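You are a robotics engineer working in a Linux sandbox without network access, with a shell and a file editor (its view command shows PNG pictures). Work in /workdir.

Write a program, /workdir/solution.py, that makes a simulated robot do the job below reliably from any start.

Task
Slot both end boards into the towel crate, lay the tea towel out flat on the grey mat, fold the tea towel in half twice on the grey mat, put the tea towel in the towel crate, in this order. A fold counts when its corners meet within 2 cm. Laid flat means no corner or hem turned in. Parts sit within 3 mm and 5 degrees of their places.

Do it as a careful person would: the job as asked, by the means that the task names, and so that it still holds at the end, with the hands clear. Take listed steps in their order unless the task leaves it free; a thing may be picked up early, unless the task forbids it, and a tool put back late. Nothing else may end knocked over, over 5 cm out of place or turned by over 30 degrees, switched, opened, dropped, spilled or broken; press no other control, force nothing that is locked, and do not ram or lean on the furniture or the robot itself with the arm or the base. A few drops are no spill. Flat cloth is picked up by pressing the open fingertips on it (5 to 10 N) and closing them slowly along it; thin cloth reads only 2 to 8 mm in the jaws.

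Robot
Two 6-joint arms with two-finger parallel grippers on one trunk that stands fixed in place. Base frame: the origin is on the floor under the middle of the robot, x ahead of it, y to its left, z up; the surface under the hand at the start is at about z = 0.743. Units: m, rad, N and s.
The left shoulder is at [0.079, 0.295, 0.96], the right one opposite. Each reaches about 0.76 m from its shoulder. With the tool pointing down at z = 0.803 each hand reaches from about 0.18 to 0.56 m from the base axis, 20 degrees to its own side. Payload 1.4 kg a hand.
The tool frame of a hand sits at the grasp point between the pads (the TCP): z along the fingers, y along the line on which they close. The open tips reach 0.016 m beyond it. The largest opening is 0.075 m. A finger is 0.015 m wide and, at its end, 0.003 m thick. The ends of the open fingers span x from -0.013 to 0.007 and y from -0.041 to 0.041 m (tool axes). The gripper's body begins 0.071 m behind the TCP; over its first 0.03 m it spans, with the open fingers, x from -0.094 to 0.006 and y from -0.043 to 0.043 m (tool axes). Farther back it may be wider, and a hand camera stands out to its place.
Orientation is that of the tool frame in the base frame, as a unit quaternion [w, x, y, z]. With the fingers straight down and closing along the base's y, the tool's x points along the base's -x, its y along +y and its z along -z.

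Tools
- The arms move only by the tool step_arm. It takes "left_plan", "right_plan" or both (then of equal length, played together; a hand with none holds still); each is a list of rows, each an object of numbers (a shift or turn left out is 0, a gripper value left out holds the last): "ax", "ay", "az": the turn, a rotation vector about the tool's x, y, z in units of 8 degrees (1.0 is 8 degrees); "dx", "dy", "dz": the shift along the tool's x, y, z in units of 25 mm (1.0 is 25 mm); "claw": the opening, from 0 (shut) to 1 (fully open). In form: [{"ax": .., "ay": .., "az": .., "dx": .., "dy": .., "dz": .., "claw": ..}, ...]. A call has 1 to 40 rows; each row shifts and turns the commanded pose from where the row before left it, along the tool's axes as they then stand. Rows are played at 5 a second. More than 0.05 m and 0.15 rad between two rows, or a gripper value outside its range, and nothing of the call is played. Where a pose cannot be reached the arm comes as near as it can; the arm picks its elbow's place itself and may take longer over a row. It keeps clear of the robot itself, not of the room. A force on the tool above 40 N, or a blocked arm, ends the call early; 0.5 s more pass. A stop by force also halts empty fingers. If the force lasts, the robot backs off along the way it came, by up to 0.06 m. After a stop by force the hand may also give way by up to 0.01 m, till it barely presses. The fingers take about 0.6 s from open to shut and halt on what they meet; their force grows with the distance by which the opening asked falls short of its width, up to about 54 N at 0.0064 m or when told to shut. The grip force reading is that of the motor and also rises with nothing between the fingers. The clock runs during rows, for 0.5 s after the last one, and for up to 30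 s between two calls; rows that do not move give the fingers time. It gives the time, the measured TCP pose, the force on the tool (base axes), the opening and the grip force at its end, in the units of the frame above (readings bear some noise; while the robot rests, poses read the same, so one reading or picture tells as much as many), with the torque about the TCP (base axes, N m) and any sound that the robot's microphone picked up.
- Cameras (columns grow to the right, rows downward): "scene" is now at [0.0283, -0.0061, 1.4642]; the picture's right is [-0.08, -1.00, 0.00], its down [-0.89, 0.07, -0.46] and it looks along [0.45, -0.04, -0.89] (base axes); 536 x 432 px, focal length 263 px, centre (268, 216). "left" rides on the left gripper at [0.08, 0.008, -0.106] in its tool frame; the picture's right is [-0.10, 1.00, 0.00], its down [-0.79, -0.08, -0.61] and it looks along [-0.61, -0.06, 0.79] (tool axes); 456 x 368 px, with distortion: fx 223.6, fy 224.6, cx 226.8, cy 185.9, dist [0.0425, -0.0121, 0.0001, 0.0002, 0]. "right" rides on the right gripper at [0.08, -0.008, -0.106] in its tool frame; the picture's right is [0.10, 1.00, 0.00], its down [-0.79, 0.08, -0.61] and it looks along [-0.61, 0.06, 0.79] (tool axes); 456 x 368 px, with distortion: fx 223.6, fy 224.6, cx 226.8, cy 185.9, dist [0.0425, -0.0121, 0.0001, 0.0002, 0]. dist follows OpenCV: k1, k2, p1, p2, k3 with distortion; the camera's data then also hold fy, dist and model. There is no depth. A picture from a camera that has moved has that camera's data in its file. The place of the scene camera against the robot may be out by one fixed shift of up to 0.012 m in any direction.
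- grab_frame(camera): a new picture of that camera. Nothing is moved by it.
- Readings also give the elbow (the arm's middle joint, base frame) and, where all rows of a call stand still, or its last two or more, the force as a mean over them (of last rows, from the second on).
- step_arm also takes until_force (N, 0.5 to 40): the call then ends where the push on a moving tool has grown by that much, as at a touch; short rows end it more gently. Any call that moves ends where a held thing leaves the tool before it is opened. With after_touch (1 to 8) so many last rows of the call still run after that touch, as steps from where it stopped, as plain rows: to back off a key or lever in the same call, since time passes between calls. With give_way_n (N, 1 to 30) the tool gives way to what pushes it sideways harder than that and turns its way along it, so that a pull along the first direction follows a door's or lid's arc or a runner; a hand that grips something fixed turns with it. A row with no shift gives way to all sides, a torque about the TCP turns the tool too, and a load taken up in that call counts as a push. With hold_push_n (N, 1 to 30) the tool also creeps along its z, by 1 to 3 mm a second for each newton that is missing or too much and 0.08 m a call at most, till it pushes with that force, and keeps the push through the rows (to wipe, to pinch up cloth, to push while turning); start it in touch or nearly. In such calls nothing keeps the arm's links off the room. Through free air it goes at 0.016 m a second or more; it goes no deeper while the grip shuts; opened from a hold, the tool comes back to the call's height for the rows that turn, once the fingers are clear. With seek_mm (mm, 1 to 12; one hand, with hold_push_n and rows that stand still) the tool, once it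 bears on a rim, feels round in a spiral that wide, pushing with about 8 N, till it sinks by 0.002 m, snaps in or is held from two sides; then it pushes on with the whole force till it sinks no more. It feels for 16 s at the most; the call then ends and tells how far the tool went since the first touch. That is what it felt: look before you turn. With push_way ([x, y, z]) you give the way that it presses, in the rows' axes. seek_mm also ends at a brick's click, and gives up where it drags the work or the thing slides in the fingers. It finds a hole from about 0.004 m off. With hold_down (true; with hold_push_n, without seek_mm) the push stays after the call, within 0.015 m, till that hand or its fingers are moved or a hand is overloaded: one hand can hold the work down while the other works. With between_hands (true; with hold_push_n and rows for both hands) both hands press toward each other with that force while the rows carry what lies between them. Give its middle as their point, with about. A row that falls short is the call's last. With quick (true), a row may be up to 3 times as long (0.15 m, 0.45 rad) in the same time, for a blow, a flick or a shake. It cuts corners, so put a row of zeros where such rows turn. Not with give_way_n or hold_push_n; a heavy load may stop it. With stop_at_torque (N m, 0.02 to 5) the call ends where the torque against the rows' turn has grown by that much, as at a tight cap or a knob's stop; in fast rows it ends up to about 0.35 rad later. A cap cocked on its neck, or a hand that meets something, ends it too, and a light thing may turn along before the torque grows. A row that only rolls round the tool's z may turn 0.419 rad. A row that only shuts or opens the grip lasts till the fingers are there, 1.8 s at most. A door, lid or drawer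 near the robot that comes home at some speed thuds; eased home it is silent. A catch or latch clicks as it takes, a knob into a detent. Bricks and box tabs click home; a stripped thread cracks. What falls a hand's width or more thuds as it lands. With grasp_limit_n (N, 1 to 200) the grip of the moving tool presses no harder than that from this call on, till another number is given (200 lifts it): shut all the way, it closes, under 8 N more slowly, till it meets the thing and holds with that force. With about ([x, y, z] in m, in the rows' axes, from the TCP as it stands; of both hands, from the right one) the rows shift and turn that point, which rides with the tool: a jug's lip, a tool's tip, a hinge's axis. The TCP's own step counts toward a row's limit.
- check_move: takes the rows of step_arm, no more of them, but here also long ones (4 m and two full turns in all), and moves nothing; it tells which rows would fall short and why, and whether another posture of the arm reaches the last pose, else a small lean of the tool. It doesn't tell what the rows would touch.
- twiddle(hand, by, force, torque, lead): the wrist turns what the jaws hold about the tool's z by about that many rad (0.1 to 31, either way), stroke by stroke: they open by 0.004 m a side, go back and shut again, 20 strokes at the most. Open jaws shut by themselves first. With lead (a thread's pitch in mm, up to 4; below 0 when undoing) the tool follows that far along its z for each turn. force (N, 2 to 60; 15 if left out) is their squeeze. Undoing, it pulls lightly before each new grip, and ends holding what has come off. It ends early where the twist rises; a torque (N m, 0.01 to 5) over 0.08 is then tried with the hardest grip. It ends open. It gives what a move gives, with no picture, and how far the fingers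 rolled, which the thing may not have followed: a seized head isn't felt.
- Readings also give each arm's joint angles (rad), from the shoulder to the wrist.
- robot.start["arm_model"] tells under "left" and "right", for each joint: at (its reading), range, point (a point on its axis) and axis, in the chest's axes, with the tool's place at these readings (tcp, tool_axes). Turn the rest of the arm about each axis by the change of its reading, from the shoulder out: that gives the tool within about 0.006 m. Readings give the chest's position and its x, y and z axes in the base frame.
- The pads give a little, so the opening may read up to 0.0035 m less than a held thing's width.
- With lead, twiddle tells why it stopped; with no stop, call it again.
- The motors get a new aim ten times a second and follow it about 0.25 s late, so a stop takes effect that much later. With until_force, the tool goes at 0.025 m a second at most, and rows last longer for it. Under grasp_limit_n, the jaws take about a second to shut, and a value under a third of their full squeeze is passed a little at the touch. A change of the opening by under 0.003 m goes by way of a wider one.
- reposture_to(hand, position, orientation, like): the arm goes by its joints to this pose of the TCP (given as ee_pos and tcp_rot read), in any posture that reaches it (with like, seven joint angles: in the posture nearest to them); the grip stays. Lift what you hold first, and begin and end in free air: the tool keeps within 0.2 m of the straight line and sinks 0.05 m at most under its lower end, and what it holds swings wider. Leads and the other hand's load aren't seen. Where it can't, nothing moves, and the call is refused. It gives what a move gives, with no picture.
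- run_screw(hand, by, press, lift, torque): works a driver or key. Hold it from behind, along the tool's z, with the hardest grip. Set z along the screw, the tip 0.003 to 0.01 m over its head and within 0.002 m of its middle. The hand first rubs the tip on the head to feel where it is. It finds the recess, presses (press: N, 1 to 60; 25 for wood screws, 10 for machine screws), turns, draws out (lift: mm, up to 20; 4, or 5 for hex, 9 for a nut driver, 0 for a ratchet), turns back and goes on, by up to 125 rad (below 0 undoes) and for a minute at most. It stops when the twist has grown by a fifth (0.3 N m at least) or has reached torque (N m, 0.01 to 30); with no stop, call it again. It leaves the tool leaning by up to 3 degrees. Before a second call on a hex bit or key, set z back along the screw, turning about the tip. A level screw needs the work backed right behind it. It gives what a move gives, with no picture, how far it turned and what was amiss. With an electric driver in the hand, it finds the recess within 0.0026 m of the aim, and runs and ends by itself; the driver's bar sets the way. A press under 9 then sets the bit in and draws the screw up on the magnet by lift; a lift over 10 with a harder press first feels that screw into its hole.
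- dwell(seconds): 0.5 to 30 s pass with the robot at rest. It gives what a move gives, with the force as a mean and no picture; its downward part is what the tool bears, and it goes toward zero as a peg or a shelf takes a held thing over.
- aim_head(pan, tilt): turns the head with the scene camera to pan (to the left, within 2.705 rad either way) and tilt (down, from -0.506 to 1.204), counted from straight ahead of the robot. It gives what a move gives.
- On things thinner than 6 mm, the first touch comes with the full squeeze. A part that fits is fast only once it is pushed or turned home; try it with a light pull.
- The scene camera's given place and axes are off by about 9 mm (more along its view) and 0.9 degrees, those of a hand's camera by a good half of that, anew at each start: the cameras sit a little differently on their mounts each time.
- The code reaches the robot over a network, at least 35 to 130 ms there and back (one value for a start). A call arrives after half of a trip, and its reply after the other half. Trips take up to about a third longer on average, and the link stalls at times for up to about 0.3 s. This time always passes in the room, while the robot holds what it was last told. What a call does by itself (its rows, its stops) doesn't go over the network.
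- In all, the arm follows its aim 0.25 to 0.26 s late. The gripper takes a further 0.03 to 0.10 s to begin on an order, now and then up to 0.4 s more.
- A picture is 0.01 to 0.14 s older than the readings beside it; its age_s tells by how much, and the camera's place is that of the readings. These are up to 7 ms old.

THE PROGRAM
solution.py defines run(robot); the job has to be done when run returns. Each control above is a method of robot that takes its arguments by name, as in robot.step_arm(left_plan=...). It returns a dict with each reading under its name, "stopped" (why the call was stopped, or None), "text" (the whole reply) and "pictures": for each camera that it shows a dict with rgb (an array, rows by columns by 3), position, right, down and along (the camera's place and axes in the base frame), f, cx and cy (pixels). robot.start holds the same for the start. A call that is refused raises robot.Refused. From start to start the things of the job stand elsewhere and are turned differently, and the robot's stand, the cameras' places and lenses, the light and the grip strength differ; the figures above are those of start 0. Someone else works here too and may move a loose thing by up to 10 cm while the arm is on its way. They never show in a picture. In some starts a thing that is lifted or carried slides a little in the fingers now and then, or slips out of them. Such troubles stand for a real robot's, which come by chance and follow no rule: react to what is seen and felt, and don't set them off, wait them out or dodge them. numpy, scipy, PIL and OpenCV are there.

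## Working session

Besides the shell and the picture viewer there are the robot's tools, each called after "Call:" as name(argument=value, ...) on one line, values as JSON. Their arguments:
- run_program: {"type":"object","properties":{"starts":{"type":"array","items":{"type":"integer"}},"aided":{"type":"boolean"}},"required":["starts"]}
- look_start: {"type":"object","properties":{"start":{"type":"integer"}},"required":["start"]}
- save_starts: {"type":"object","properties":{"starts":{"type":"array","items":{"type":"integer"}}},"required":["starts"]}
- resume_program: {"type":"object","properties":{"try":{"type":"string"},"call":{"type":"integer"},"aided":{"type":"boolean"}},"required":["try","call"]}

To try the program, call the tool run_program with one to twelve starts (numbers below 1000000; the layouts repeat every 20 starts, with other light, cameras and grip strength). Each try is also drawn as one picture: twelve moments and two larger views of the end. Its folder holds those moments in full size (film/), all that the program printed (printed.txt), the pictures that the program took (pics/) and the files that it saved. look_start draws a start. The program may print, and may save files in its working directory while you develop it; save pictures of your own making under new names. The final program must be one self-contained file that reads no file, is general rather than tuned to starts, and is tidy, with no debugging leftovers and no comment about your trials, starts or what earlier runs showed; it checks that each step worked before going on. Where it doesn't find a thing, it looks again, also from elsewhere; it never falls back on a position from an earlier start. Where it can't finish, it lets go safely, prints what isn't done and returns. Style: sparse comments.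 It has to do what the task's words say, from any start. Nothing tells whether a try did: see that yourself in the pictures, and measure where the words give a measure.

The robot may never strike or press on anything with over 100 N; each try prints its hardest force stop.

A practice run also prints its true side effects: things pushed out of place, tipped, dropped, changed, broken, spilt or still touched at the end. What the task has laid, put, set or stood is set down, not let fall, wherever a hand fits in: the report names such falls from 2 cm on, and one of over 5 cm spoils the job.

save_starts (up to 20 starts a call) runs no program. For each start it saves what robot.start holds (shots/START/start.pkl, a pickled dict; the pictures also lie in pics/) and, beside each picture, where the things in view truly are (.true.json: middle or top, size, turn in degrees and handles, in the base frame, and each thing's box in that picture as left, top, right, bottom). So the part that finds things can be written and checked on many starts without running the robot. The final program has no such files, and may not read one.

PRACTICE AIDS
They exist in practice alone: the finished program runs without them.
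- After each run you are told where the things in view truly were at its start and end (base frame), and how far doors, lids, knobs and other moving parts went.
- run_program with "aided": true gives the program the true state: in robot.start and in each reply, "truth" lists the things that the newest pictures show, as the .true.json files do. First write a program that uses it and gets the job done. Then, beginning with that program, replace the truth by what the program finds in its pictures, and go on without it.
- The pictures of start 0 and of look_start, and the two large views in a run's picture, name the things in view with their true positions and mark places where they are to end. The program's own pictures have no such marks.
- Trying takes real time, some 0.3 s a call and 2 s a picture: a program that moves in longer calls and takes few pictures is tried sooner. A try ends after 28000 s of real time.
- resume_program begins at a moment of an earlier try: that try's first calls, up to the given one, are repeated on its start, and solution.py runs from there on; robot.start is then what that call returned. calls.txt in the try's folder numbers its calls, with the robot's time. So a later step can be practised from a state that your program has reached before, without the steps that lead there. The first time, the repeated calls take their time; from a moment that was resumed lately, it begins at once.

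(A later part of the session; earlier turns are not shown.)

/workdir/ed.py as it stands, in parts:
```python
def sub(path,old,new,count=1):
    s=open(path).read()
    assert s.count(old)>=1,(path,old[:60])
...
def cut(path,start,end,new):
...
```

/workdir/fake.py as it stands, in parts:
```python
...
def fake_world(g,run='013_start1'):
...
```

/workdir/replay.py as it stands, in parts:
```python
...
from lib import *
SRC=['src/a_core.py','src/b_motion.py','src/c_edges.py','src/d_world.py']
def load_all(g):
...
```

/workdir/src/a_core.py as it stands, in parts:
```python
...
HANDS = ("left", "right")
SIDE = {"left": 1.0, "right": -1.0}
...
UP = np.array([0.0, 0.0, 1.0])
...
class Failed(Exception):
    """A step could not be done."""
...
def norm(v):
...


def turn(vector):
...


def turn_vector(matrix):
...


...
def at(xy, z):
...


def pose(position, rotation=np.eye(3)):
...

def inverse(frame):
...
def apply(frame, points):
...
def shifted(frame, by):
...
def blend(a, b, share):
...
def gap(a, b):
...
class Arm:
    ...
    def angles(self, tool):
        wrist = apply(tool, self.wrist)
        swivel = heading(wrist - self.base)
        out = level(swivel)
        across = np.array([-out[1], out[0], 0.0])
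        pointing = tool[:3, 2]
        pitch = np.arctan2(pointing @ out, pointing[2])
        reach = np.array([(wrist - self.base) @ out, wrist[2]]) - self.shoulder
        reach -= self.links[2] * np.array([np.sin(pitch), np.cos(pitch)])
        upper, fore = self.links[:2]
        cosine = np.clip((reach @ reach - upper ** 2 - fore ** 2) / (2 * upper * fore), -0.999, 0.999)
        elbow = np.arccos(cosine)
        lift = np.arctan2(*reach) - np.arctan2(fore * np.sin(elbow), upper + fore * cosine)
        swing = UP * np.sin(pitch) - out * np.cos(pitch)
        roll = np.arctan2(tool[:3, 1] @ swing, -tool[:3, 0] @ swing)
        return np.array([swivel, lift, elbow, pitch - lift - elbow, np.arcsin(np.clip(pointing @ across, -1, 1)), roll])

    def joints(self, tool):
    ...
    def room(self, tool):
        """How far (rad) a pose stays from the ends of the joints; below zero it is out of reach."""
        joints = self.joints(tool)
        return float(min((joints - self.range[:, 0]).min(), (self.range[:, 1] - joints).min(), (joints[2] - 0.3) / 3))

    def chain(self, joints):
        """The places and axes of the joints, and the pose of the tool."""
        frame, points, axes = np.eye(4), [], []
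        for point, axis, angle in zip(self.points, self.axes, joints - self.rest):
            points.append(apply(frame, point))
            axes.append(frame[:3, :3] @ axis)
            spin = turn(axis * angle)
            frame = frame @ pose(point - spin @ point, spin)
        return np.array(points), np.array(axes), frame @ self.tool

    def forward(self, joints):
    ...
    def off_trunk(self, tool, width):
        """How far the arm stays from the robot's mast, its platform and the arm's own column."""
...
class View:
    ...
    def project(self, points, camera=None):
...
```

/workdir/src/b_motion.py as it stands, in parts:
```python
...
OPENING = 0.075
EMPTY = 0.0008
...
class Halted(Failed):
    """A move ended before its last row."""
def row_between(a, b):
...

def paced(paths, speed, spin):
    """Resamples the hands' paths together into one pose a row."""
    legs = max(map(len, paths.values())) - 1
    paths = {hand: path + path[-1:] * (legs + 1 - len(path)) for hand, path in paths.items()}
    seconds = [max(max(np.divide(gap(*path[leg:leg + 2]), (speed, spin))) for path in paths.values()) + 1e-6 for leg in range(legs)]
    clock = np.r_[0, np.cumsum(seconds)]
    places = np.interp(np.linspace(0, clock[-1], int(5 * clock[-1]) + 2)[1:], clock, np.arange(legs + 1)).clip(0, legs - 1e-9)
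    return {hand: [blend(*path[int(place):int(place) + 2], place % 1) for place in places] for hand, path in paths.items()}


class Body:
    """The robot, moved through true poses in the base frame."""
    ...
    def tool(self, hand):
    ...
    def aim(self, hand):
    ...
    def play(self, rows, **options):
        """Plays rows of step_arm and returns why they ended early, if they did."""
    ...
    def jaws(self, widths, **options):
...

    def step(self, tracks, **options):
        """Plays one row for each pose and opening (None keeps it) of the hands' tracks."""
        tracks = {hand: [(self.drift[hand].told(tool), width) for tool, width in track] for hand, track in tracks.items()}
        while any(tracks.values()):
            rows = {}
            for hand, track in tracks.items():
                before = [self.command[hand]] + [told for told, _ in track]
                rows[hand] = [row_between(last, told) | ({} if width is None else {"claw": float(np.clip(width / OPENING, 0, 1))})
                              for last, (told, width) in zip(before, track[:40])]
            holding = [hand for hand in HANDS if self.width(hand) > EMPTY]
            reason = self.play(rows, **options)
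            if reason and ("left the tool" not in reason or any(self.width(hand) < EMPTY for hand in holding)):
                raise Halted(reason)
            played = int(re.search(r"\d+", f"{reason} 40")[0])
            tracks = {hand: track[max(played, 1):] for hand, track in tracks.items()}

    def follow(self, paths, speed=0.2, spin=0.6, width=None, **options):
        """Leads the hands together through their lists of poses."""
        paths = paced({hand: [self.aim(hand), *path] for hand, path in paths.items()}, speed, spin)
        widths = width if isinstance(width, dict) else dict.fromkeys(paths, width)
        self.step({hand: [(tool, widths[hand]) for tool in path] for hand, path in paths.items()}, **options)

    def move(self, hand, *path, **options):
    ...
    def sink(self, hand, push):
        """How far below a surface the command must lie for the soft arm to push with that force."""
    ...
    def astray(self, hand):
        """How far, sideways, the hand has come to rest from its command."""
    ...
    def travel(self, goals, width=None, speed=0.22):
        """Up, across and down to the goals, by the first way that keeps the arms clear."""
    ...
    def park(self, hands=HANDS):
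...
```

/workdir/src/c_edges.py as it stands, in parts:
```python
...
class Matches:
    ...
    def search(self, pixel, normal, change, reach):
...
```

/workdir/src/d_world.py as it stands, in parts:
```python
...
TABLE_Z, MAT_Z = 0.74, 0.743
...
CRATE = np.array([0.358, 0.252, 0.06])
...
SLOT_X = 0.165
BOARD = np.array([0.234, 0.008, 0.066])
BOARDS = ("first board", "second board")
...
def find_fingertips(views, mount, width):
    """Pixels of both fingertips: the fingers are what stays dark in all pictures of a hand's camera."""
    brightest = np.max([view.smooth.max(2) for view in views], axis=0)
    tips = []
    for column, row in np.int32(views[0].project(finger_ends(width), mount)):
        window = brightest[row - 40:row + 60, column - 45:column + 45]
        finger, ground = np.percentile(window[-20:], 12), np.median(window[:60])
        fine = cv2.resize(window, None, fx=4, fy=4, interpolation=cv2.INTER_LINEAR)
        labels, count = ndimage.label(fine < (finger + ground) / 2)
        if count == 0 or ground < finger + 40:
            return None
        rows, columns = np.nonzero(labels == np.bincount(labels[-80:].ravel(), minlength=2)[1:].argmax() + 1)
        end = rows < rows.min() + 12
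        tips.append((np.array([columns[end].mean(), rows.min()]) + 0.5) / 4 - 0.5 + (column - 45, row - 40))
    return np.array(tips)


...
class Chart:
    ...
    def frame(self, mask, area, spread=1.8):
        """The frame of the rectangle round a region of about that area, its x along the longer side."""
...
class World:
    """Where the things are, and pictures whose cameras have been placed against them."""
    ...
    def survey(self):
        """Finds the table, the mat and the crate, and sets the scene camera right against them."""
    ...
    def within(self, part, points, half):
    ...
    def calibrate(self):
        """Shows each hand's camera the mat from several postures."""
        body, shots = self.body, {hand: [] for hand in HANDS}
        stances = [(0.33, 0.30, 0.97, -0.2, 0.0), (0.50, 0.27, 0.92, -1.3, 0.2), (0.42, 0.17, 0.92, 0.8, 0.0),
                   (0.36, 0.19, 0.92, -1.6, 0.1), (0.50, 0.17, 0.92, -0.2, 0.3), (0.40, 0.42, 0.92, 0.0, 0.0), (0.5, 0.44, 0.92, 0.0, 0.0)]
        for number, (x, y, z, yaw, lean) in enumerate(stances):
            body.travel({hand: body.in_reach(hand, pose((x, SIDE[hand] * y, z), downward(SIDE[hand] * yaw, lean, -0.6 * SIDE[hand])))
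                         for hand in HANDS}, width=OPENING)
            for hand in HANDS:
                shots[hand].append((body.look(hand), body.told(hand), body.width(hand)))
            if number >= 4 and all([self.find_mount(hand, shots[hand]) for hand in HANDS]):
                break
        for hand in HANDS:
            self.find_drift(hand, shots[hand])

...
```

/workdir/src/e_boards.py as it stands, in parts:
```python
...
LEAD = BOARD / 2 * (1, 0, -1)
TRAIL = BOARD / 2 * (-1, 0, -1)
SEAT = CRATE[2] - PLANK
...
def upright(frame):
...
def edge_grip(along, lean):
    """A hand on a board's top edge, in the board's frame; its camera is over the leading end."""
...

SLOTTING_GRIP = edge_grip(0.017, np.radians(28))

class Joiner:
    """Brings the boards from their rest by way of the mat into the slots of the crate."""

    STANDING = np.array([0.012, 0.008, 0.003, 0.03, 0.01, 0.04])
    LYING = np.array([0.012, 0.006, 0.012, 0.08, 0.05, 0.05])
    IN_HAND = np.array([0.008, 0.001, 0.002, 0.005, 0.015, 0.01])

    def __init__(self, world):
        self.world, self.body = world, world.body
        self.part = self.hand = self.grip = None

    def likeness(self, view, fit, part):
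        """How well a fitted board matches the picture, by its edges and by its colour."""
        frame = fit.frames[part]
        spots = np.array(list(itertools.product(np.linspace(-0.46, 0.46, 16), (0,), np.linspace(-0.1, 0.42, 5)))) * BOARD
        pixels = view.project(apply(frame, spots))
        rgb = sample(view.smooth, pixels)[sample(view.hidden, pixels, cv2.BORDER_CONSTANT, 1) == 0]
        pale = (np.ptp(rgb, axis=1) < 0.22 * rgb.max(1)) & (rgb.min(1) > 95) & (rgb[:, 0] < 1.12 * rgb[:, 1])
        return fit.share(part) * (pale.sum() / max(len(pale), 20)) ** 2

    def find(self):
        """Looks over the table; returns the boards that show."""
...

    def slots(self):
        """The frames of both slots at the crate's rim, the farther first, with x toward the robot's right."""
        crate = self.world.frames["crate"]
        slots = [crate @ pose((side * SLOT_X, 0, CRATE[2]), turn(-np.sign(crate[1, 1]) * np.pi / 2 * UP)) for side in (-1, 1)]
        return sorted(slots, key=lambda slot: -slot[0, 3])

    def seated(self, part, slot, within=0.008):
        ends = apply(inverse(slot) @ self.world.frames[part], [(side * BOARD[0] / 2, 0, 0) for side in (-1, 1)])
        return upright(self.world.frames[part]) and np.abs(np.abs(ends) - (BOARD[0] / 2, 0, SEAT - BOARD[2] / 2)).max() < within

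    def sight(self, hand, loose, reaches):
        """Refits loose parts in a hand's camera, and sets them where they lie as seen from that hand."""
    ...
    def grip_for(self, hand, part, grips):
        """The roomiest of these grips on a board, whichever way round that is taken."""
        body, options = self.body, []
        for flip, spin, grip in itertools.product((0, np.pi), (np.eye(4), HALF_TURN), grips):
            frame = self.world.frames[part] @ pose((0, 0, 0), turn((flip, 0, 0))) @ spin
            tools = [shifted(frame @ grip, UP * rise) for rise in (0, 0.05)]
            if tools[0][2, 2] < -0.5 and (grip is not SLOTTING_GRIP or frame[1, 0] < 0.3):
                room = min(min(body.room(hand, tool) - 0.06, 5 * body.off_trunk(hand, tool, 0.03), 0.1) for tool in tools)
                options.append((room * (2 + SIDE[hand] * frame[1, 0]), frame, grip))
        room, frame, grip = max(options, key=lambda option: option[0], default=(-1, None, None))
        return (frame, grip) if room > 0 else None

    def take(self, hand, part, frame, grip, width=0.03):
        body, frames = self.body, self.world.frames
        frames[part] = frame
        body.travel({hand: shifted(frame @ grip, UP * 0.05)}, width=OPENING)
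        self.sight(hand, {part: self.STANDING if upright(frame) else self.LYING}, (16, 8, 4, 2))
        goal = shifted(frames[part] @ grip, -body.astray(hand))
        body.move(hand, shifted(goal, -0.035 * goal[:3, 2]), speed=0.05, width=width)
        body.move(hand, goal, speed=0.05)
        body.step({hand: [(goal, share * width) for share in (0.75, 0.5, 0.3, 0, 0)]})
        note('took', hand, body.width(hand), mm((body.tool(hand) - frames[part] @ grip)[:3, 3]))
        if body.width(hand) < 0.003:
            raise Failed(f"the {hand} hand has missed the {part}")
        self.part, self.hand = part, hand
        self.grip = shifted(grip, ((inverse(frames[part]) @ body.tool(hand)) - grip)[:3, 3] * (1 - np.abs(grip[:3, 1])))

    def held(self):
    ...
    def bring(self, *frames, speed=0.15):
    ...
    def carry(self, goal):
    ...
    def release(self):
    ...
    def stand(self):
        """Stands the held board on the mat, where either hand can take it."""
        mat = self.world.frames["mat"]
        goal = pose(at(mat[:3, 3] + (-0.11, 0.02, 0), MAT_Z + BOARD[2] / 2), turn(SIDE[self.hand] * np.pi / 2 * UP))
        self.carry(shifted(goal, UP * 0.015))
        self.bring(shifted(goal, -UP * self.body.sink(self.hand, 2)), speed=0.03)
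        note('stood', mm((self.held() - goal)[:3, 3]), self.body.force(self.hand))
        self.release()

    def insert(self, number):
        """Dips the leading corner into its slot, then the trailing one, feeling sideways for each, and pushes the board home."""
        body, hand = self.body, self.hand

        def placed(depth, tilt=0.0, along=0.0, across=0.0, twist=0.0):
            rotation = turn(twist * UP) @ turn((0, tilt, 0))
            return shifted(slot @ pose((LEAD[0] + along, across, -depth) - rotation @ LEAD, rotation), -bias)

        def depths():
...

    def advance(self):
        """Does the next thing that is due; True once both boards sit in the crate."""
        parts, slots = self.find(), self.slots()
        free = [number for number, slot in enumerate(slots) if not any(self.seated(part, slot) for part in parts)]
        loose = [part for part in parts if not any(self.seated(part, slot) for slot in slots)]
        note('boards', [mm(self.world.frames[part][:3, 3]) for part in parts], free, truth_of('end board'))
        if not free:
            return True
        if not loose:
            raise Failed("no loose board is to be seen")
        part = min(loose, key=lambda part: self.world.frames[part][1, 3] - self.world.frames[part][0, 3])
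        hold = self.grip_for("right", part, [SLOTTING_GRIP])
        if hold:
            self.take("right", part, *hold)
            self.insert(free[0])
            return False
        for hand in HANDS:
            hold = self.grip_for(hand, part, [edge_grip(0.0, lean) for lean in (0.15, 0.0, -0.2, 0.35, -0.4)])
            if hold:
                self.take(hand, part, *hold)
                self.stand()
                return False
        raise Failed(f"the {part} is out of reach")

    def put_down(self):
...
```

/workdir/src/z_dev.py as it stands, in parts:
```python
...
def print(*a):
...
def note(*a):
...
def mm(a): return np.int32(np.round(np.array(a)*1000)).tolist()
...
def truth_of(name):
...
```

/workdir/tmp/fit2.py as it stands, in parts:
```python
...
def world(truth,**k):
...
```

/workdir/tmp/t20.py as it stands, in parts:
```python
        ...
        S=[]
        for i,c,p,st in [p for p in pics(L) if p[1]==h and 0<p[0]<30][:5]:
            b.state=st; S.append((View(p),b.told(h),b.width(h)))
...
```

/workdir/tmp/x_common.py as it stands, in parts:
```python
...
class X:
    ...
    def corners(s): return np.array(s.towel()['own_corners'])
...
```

View /workdir/tmp/v.png

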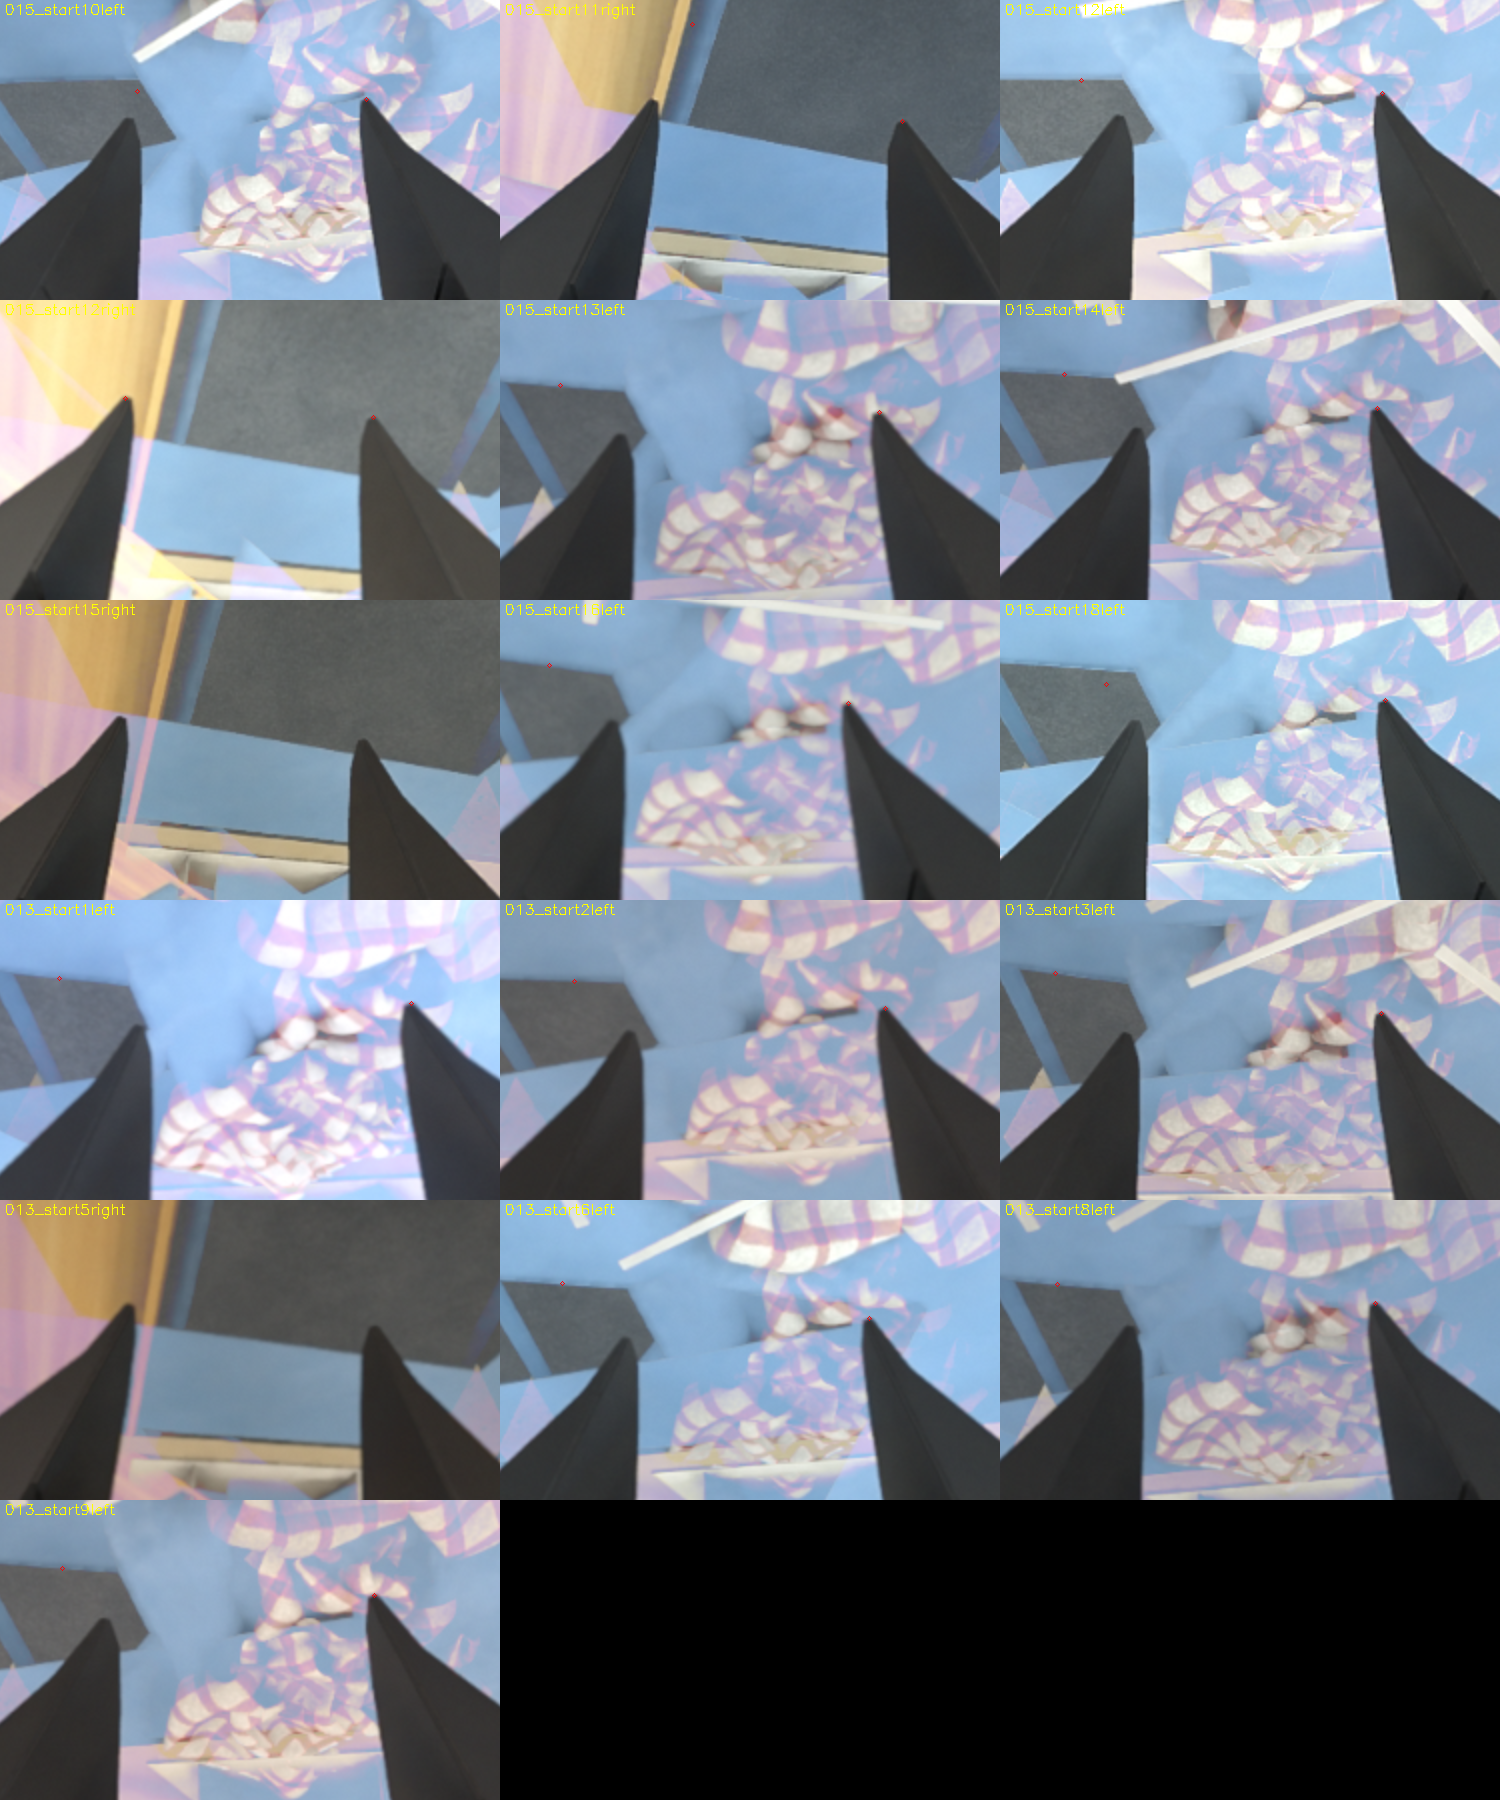

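```bash
cd /workdir && python3 - <<'E'
from ed import *
p='src/d_world.py'
sub(p,'''        finger, ground = np.percentile(window[-20:], 12), np.median(window[:60])
''','''        finger, ground = np.percentile(window[-20:], 15), np.percentile(window[15:50], 25)
''')
sub(p,"ground < finger + 40","ground < finger + 25")
sub(p,'''(0.50, 0.17, 0.92, -0.2, 0.3), (0.40, 0.42, 0.92, 0.0, 0.0), (0.5, 0.44, 0.92, 0.0, 0.0)]''','''(0.50, 0.17, 0.92, -0.2, 0.3), (0.48, 0.44, 0.92, 0.0, 0.0), (0.36, 0.44, 0.92, 0.2, 0.0)]''')
sub(p,"if number >= 4 and","if number >= 5 and")
p='src/a_core.py'
sub(p,"(2 * upper * fore), -0.999, 0.999)","(2 * upper * fore), -0.999, 0.987)")
sub(p,"(joints[2] - 0.3) / 3))","(joints[2] - 0.41) / 1.7))")
sub(p,'''    def chain(self, joints):''','''    def nearest(self, tool):
        """The pose itself, or one close to it that the joints allow."""
        return tool if self.room(tool) > 0.01 else self.forward(self.joints(tool).clip(self.range[:, 0] + 0.01, self.range[:, 1] - 0.01))

    def chain(self, joints):''')
p='src/b_motion.py'
cut(p,"    def step(self, tracks","    def follow(",'''    def step(self, tracks, **options):
        """Plays one row for each pose and opening (None keeps it) of the hands' tracks."""
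        tracks = {hand: [(self.arms[hand].nearest(self.drift[hand].told(tool)), width) for tool, width in track] for hand, track in tracks.items()}
        longest = np.array([0.048, 0.145]) * (3 if options.get("quick") else 1)
        while any(tracks.values()):
            tracks = subdivided({hand: [(self.command[hand], None), *track] for hand, track in tracks.items()}, longest)
            rows = {hand: [row_between(last, told) | ({} if width is None else {"claw": float(np.clip(width / OPENING, 0, 1))})
                           for (last, _), (told, width) in zip(track, track[1:41])] for hand, track in tracks.items()}
            holding = [hand for hand in HANDS if EMPTY < self.width(hand) < 0.02 and self.state[hand + "_grip_force"] > 10]
            reason = self.play(rows, **options)
            if reason and ("left the tool" not in reason or any(self.width(hand) < EMPTY for hand in holding)):
                raise Halted(reason)
            played = int(re.search(r"\\d+", f"{reason} 40")[0])
            tracks = {hand: track[1 + max(played, 1):] for hand, track in tracks.items()}

''')
sub(p,'''def paced(paths''','''def subdivided(tracks, longest):
    """Puts in rows wherever a step of a hand shifts or turns farther than one row may."""
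    finer = {hand: track[:1] for hand, track in tracks.items()}
    for legs in zip(*(zip(track, track[1:]) for track in tracks.values())):
        count = int(max(max(gap(a[0], b[0]) / longest) for a, b in legs)) + 1
        for track, ((a, _), (b, width)) in zip(finer.values(), legs):
            track += [(blend(a, b, part / count), width) for part in range(1, count + 1)]
    return finer


def paced(paths''')
p='src/e_boards.py'
sub(p,"SLOTTING_GRIP = edge_grip(0.017, np.radians(28))",'''SLOTTING_GRIP = edge_grip(0.04, np.radians(28))
CARRYING_GRIPS = [edge_grip(along, lean) for along in (0.03, 0.0, -0.03) for lean in (0.15, 0.0, -0.2, 0.35, -0.4)]


def in_slot(offsets, depths, roll):
    """A board in a slot's frame; offsets: along, and across at either end; depths: of its two lower corners."""
    along, lead, trail = offsets
    rotation = turn(UP * (lead - trail) / BOARD[0]) @ turn((0, (depths[0] - depths[1]) / BOARD[0], 0)) @ turn((roll, 0, 0))
    return pose((LEAD[0] + along, lead, -depths[0]) - rotation @ LEAD, rotation)''')
sub(p,'''    STANDING = np.array([0.012, 0.008, 0.003, 0.03, 0.01, 0.04])''','''    STANDING = np.array([0.012, 0.008, 0.0002, 0.01, 0.001, 0.04])''')
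sub(p,'''    IN_HAND = np.array([0.008, 0.001, 0.002, 0.005, 0.015, 0.01])''','''    IN_HAND = np.array([0.006, 0.001, 0.0002, 0.003, 0.003, 0.01])
    ROLL = 0.25''')
cut(p,"        spots = np.array(list(","        pixels = view.project(apply(frame, spots))",'''        heights = np.full(5, 0.5) if self.world.within("crate", frame[:3, 3], CRATE[:2] / 2) and upright(frame) else np.linspace(-0.1, 0.42, 5)
        spots = np.array(list(itertools.product(np.linspace(-0.46, 0.46, 16), (0,), heights))) * BOARD
''')
cut(p,"    def slots(self):","    def seated(",'''    def slots(self):
        """The frames of both slots at the crate's rim, the farther first, with y pointing out of the crate."""
        slots = [self.world.frames["crate"] @ pose((side * SLOT_X, 0, CRATE[2]), turn(-side * np.pi / 2 * UP)) for side in (-1, 1)]
        return sorted(slots, key=lambda slot: -slot[0, 3])

''')
sub(p,'''            if tools[0][2, 2] < -0.5 and (grip is not SLOTTING_GRIP or frame[1, 0] < 0.3):
                room = min(min(body.room(hand, tool) - 0.06, 5 * body.off_trunk(hand, tool, 0.03), 0.1) for tool in tools)''','''            if tools[0][2, 2] < -0.5:
                room = min(min(body.room(hand, tool) - 0.03, 10 * body.off_trunk(hand, tool, 0.016), 0.1) for tool in tools)''')
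sub(p,'''        goal = shifted(frames[part] @ grip, -body.astray(hand))
        body.move(hand, shifted(goal, -0.035 * goal[:3, 2]), speed=0.05, width=width)
''','''        goal = shifted(frames[part] @ grip, -body.astray(hand))
        width += np.clip(2 * body.off_trunk(hand, goal, width) - 0.004, -0.015, 0)
        body.jaws({hand: width})
        body.move(hand, shifted(goal, UP * 0.035), speed=0.05)
''')
sub(p,'''        body.travel({hand: shifted(frame @ grip, UP * 0.05)}, width=OPENING)''','''        body.travel({hand: shifted(frame @ grip, UP * 0.06)}, width=0.05)''')
sub(p,'''        goal = pose(at(mat[:3, 3] + (-0.11, 0.02, 0), MAT_Z + BOARD[2] / 2), turn(SIDE[self.hand] * np.pi / 2 * UP))
''','''        self.world.frames[self.part] = pose(at(mat[:3, 3] + (-0.085, 0.045, 0), MAT_Z + BOARD[2] / 2), turn(2.2 * UP))
        goal, _ = self.grip_for(self.hand, self.part, [self.grip]) or (None, None)
        if goal is None:
            raise Failed("the mat is out of reach")
''')
cut(p,"    def insert(self, number):","    def advance(self):",'''    def ease(self, slot, wanted, depths, roll, steps=1, until=None):
        """Presses the board toward these depths and works it sideways to the wanted offsets, or till a corner has dropped in."""
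        for _ in range(steps):
            ends = apply(inverse(slot) @ self.held(), [LEAD, TRAIL])
            error = np.nan_to_num(np.array(wanted, float) / 1000 - (ends[0, 0] - LEAD[0], *ends[:, 1]))
            if steps > 1 and (np.abs(error).max() < 0.0008 or until is not None and ends[until, 2] < -0.0065):
                break
            self.offsets += error.clip(-0.0025, 0.0025) if steps > 1 else error
            self.bring(slot @ in_slot(self.offsets, np.array(depths) / 1000, roll), speed=0.03)
        ends = apply(inverse(slot) @ self.held(), [LEAD, TRAIL])
        note('  ease', wanted, depths, _, mm(self.offsets), mm([ends[0, 0] - LEAD[0], *ends[:, 1]]), mm(-ends[:, 2]), [t for t in truth_of('end board') if norm(np.array(t[0]) / 1000 - slot[:3, 3]) < .1], truth_of('towel crate')[:1])
        return -ends[:, 2]

    def feel_in(self, slot, sweep):
        """Leans the board onto one lower edge and wipes first its leading corner, then the trailing one, into the slots."""
        self.ease(slot, (-3.5, sweep + 1, sweep + 3), (-7, -35), self.ROLL)
        self.ease(slot, (-3.5, sweep + 1, sweep + 3), (17, -13), self.ROLL)
        self.ease(slot, (-3.5, -sweep, sweep + 3), (17, -13), self.ROLL, 6, until=0)
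        self.ease(slot, (sweep, None, sweep + 3), (17, -13), self.ROLL, 4)
        self.ease(slot, (None, None, None), (17, 17), self.ROLL)
        self.ease(slot, (None, None, -sweep), (17, 17), self.ROLL, 8, until=1)
        self.offsets[0] -= 0.003
        return self.ease(slot, (None, 0, 0), (30, 30), 0.0).min() > 0.012

    def insert(self, number):
        body, hand = self.body, self.hand
        hover = in_slot(np.zeros(3), (-0.016, -0.016), self.ROLL)
        self.carry(self.slots()[number] @ hover)
        for sweep in (1.5, 2.5, 4):
            self.held()
            self.sight(hand, {self.part: self.IN_HAND, "crate": 0.006 * World.SLIDING}, (12, 6, 3, 2))
            self.grip = inverse(self.world.frames[self.part]) @ body.tool(hand)
            note('  grip', mm(10 * (self.grip - SLOTTING_GRIP)[:3, 3]), np.degrees(turn_vector(self.grip[:3, :3] @ SLOTTING_GRIP[:3, :3].T)), mm(body.astray(hand)))
            slot = self.slots()[number]
            ends = apply(inverse(slot) @ body.aim(hand) @ inverse(self.grip), [LEAD, TRAIL])
            self.offsets = np.array([ends[0, 0] - LEAD[0], *ends[:, 1]])
            if self.feel_in(slot, sweep):
                break
            self.bring(slot @ in_slot(self.offsets, (-0.008, -0.008), 0), slot @ hover, speed=0.05)
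        else:
            raise Failed(f"the {self.part} does not find its slots")
        home = 1000 * (SEAT + body.sink(hand, 10))
        self.offsets /= 2
        if self.ease(slot, (None, None, None), (home, home), 0.0).min() < SEAT - 0.01:
            raise Failed(f"the {self.part} sticks in its slots")
        self.release()

''')
sub(p,"self.part = self.hand = self.grip = None","self.part = self.hand = self.grip = self.offsets = None")
sub(p,"[edge_grip(0.0, lean) for lean in (0.15, 0.0, -0.2, 0.35, -0.4)])","CARRYING_GRIPS)")
sub(p,"tools = [shifted(frame @ grip, UP * rise) for rise in (0, 0.05)]","tools = [shifted(frame @ grip, UP * rise) for rise in (0, 0.06)]")
E
sed -i 's/\[:5\]:/[:7]:/; s/0<p\[0\]<30/0<p[0]<25/; s/ or run==.015_start12.//; s/^mont/ims and mont/; s/,None if tips is None.*$/))/' tmp/t20.py; ./py tmp/t20.py | tr '\n' ';'
cat > tmp/x6.py <<'E'

def run(robot):
    b=Body(robot); w=World(b); w.survey(); w.calibrate(); J=Joiner(w)
    for _ in range(8):
        try:
            if J.advance(): print('! BOARDS DONE'); break
        except Failed as e:
            note('failed',e)
            try: J.put_down()
            except Failed as e: note('failed again',e); b.jaws({h:.05 for h in HANDS}); J.hand=None
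        if SPY.time>330: break
E
cat > tmp/t4b.py <<'E'
from fake import *
load_all(globals()); note=lambda *a:None
L,b,w,goto,R=fake_world(globals()); t=time.time()
J=Joiner(w); P=J.find(); J.find=lambda:b.park() or P; J.sight=lambda *a:None; R.held=.007
for k in range(6):
    if J.advance(): break
print('boards',k,R.rows/5,time.time()-t)
E
./py tmp/t4b.py && ./mkall tmp/x6.py
```

```text
10 (True, [-1, 3, -8]) (True, [-7, -2, 12]);11 (True, [8, 0, -9]) (True, [-3, -6, 0]);12 (True, [-8, 0, 5]) (True, [-4, 2, 0]);13 (True, [-2, 0, 6]) (True, [-1, 0, -4]);14 (True, [2, -1, -4]) (True, [6, -1, 0]);15 (True, [2, -2, 2]) (True, [4, 3, 0]);16 (True, [0, 7, -5]) (True, [-8, 3, 9]);18 (True, [-3, -2, 0]) (True, [2, -1, 4]);0 (True, [-4, -4, 3]) (True, [-1, 1, 6]);1 (True, [-7, -7, 9]) (True, [-2, 1, -3]);2 (True, [-3, -2, 4]) (True, [1, 4, 1]);3 (True, [-1, 1, 4]) (True, [-10, 3, 7]);4 (True, [-2, 1, -1]) (True, [-1, 1, 5]);5 (True, [-1, 1, 1]) (True, [-1, 1, 1]);6 (True, [2, 2, 0]) (True, [-8, -2, 5]);7 (True, [3, -2, -1]) (True, [-1, 4, -2]);8 (False, [0, 0, 0]) (True, [-1, -4, -7]);9 (True, [-9, 3, 8]) (True, [-2, 3, -1]);boards 5 194.2 4.053469896316528
```

Call:
run_program(starts=[0,1,8,11,12,13,16,18], aided=true)

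```text
start 0: the program ran to its end; ended at 172 s after 104 calls; force stops 0; side effects: none; picture: runs/016_start0/film.png
truly, at the start (base frame, m): end board middle [0.254, 0.306, 0.778], turned -67.0 degrees; end board middle [0.3, 0.326, 0.778], turned -67.0 degrees; tea towel middle [0.498, 0.309, 0.759], its own corners [[0.451, 0.386, 0.741], [0.403, 0.274, 0.741], [0.595, 0.3, 0.741], [0.554, 0.376, 0.741]], 24% lying open; grey mat top [0.445, -0.07, 0.743], turned -90.0 degrees; towel crate top [0.405, -0.465, 0.748], turned -90.0 degrees; board rest middle [0.277, 0.316, 0.75], turned -67.0 degrees
truly, at the end (base frame, m): end board middle [0.24, -0.464, 0.781], turned 90.0 degrees; end board middle [0.57, -0.465, 0.781], turned -90.0 degrees; tea towel middle [0.498, 0.309, 0.759], its own corners [[0.451, 0.386, 0.741], [0.403, 0.274, 0.741], [0.595, 0.3, 0.741], [0.554, 0.376, 0.741]], 24% lying open; grey mat top [0.445, -0.07, 0.743], turned -90.0 degrees; towel crate top [0.405, -0.465, 0.748], turned -90.0 degrees; towel crate middle [0.405, -0.465, 0.77], turned -90.0 degrees; board rest middle [0.276, 0.316, 0.75], turned -67.0 degrees
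! BOARDS DONE
wall 167 cpu 17

start 1: the program ran to its end; ended at 174 s after 107 calls; force stops 0; side effects: none; picture: runs/016_start1/film.png
truly, at the start (base frame, m): end board middle [0.223, 0.329, 0.778], turned -82.0 degrees; end board middle [0.273, 0.336, 0.778], turned -82.0 degrees; tea towel middle [0.498, 0.309, 0.759], its own corners [[0.451, 0.386, 0.741], [0.403, 0.274, 0.741], [0.595, 0.3, 0.741], [0.554, 0.376, 0.741]], 24% lying open; grey mat top [0.445, -0.07, 0.743], turned -90.0 degrees; towel crate top [0.405, -0.465, 0.748], turned -90.0 degrees; board rest middle [0.248, 0.332, 0.75], turned -82.0 degrees
truly, at the end (base frame, m): end board middle [0.24, -0.464, 0.781], turned 90.0 degrees; end board middle [0.57, -0.465, 0.781], turned -90.0 degrees; tea towel middle [0.498, 0.309, 0.759], its own corners [[0.451, 0.386, 0.741], [0.403, 0.274, 0.741], [0.595, 0.3, 0.741], [0.554, 0.376, 0.741]], 24% lying open; grey mat top [0.445, -0.07, 0.743], turned -90.0 degrees; towel crate top [0.405, -0.465, 0.748], turned -90.0 degrees; board rest middle [0.247, 0.332, 0.75], turned -82.0 degrees; towel crate middle [0.405, -0.465, 0.77], turned -90.0 degrees
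! BOARDS DONE
wall 201 cpu 17

start 8: the program ran to its end; ended at 227 s after 142 calls; force stops 0; side effects: none; picture: runs/016_start8/film.png
truly, at the start (base frame, m): end board middle [0.242, 0.327, 0.778], turned -81.0 degrees; end board middle [0.292, 0.335, 0.778], turned -81.0 degrees; tea towel middle [0.498, 0.309, 0.759], its own corners [[0.451, 0.386, 0.741], [0.403, 0.274, 0.741], [0.595, 0.3, 0.741], [0.554, 0.376, 0.741]], 24% lying open; grey mat top [0.445, -0.07, 0.743], turned -90.0 degrees; towel crate top [0.405, -0.465, 0.748], turned -90.0 degrees; board rest middle [0.267, 0.331, 0.75], turned -81.0 degrees; towel crate middle [0.405, -0.465, 0.77], turned -90.0 degrees
truly, at the end (base frame, m): end board middle [0.24, -0.465, 0.781], turned 90.0 degrees; end board middle [0.57, -0.465, 0.781], turned -90.0 degrees; tea towel middle [0.498, 0.309, 0.759], its own corners [[0.451, 0.386, 0.741], [0.403, 0.274, 0.741], [0.595, 0.3, 0.741], [0.554, 0.376, 0.741]], 24% lying open; grey mat top [0.445, -0.07, 0.743], turned -90.0 degrees; towel crate top [0.406, -0.465, 0.748], turned -90.0 degrees; towel crate middle [0.406, -0.465, 0.77], turned -90.0 degrees; board rest middle [0.266, 0.331, 0.75], turned -81.0 degrees
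! BOARDS DONE
wall 275 cpu 22

start 11: the program ran to its end; ended at 94 s after 51 calls; force stops 0; side effects: none; picture: runs/016_start11/film.png
truly, at the start (base frame, m): end board middle [0.248, 0.348, 0.778], turned -80.0 degrees; end board middle [0.298, 0.357, 0.778], turned -80.0 degrees; tea towel middle [0.498, 0.309, 0.759], its own corners [[0.451, 0.386, 0.741], [0.403, 0.274, 0.741], [0.595, 0.3, 0.741], [0.554, 0.376, 0.741]], 24% lying open; grey mat top [0.445, -0.07, 0.743], turned -90.0 degrees; towel crate top [0.405, -0.465, 0.748], turned -90.0 degrees; board rest middle [0.273, 0.352, 0.75], turned -80.0 degrees; towel crate middle [0.405, -0.465, 0.77], turned -90.0 degrees
truly, at the end (base frame, m): end board middle [0.248, 0.347, 0.778], turned -79.0 degrees; end board middle [0.401, -0.012, 0.747], turned -53.0 degrees; tea towel middle [0.498, 0.309, 0.759], its own corners [[0.451, 0.386, 0.741], [0.403, 0.274, 0.741], [0.595, 0.3, 0.741], [0.554, 0.376, 0.741]], 24% lying open; grey mat top [0.445, -0.07, 0.743], turned -90.0 degrees; towel crate top [0.405, -0.465, 0.748], turned -90.0 degrees; board rest middle [0.273, 0.352, 0.75], turned -79.0 degrees; towel crate middle [0.405, -0.465, 0.77], turned -90.0 degrees
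wall 129 cpu 23

start 12: the program ran to its end; ended at 189 s after 93 calls; force stops 0; side effects: none; picture: runs/016_start12/film.png
truly, at the start (base frame, m): end board middle [0.289, 0.331, 0.778], turned -100.0 degrees; end board middle [0.338, 0.322, 0.778], turned -100.0 degrees; tea towel middle [0.498, 0.309, 0.759], its own corners [[0.451, 0.386, 0.741], [0.403, 0.274, 0.741], [0.595, 0.3, 0.741], [0.554, 0.376, 0.741]], 24% lying open; grey mat top [0.445, -0.07, 0.743], turned -90.0 degrees; towel crate top [0.405, -0.465, 0.748], turned -90.0 degrees; board rest middle [0.314, 0.326, 0.75], turned -100.0 degrees
truly, at the end (base frame, m): end board middle [0.295, 0.333, 0.778], turned -107.0 degrees; end board middle [0.342, 0.321, 0.778], turned -106.0 degrees; tea towel middle [0.498, 0.309, 0.759], its own corners [[0.451, 0.386, 0.741], [0.403, 0.274, 0.741], [0.595, 0.3, 0.741], [0.554, 0.376, 0.741]], 24% lying open; grey mat top [0.445, -0.07, 0.743], turned -90.0 degrees; towel crate top [0.405, -0.465, 0.748], turned -90.0 degrees; board rest middle [0.319, 0.327, 0.75], turned -106.0 degrees; towel crate middle [0.405, -0.465, 0.77], turned -90.0 degrees
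wall 187 cpu 25

start 13: the program ran to its end; ended at 187 s after 100 calls; force stops 0; side effects: none; picture: runs/016_start13/film.png
truly, at the start (base frame, m): end board middle [0.277, 0.35, 0.778], turned -110.0 degrees; end board middle [0.324, 0.333, 0.778], turned -110.0 degrees; tea towel middle [0.498, 0.309, 0.759], its own corners [[0.451, 0.386, 0.741], [0.403, 0.274, 0.741], [0.595, 0.3, 0.741], [0.554, 0.376, 0.741]], 24% lying open; grey mat top [0.445, -0.07, 0.743], turned -90.0 degrees; towel crate top [0.405, -0.465, 0.748], turned -90.0 degrees; board rest middle [0.301, 0.342, 0.75], turned -110.0 degrees; towel crate middle [0.405, -0.465, 0.77], turned -90.0 degrees
truly, at the end (base frame, m): end board middle [0.301, 0.353, 0.764], turned -101.0 degrees; end board middle [0.57, -0.466, 0.781], turned -90.0 degrees; tea towel middle [0.498, 0.309, 0.759], its own corners [[0.451, 0.386, 0.741], [0.403, 0.274, 0.741], [0.595, 0.3, 0.741], [0.554, 0.376, 0.741]], 24% lying open; grey mat top [0.445, -0.07, 0.743], turned -90.0 degrees; towel crate top [0.405, -0.465, 0.748], turned -90.0 degrees; towel crate middle [0.405, -0.465, 0.77], turned -90.0 degrees; board rest middle [0.301, 0.343, 0.75], turned -105.0 degrees
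wall 181 cpu 25

start 16: the program ran to its end; ended at 170 s after 98 calls; force stops 0; side effects: none; picture: runs/016_start16/film.png
truly, at the start (base frame, m): end board middle [0.285, 0.325, 0.778], turned -110.0 degrees; end board middle [0.332, 0.309, 0.778], turned -110.0 degrees; tea towel middle [0.498, 0.309, 0.759], its own corners [[0.451, 0.386, 0.741], [0.403, 0.274, 0.741], [0.595, 0.3, 0.741], [0.554, 0.376, 0.741]], 24% lying open; grey mat top [0.445, -0.07, 0.743], turned -90.0 degrees; towel crate top [0.405, -0.465, 0.748], turned -90.0 degrees; board rest middle [0.309, 0.317, 0.75], turned -110.0 degrees
truly, at the end (base frame, m): end board middle [0.24, -0.464, 0.781], turned 90.0 degrees; end board middle [0.57, -0.466, 0.781], turned -90.0 degrees; tea towel middle [0.498, 0.309, 0.759], its own corners [[0.451, 0.386, 0.741], [0.403, 0.274, 0.741], [0.595, 0.3, 0.741], [0.554, 0.376, 0.741]], 24% lying open; grey mat top [0.445, -0.07, 0.743], turned -90.0 degrees; towel crate top [0.405, -0.465, 0.748], turned -90.0 degrees; towel crate middle [0.405, -0.465, 0.77], turned -90.0 degrees; board rest middle [0.309, 0.317, 0.75], turned -109.0 degrees
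! BOARDS DONE
wall 191 cpu 17

start 18: the program ran to its end; ended at 219 s after 136 calls; force stops 0; side effects: none; picture: runs/016_start18/film.png
truly, at the start (base frame, m): end board middle [0.217, 0.347, 0.778], turned -95.0 degrees; end board middle [0.267, 0.343, 0.778], turned -95.0 degrees; tea towel middle [0.498, 0.309, 0.759], its own corners [[0.451, 0.386, 0.741], [0.403, 0.274, 0.741], [0.595, 0.3, 0.741], [0.554, 0.376, 0.741]], 24% lying open; grey mat top [0.445, -0.07, 0.743], turned -90.0 degrees; towel crate top [0.405, -0.465, 0.748], turned -90.0 degrees; board rest middle [0.242, 0.345, 0.75], turned -95.0 degrees
truly, at the end (base frame, m): end board middle [0.234, -0.473, 0.781], turned 91.0 degrees; end board middle [0.564, -0.468, 0.781], turned -89.0 degrees; tea towel middle [0.498, 0.309, 0.759], its own corners [[0.451, 0.386, 0.741], [0.403, 0.274, 0.741], [0.595, 0.3, 0.741], [0.554, 0.376, 0.741]], 24% lying open; grey mat top [0.445, -0.07, 0.743], turned -90.0 degrees; towel crate top [0.399, -0.47, 0.748], turned -89.0 degrees; board rest middle [0.242, 0.345, 0.75], turned -95.0 degrees; towel crate middle [0.399, -0.47, 0.77], turned -89.0 degrees
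! BOARDS DONE
wall 260 cpu 21
```

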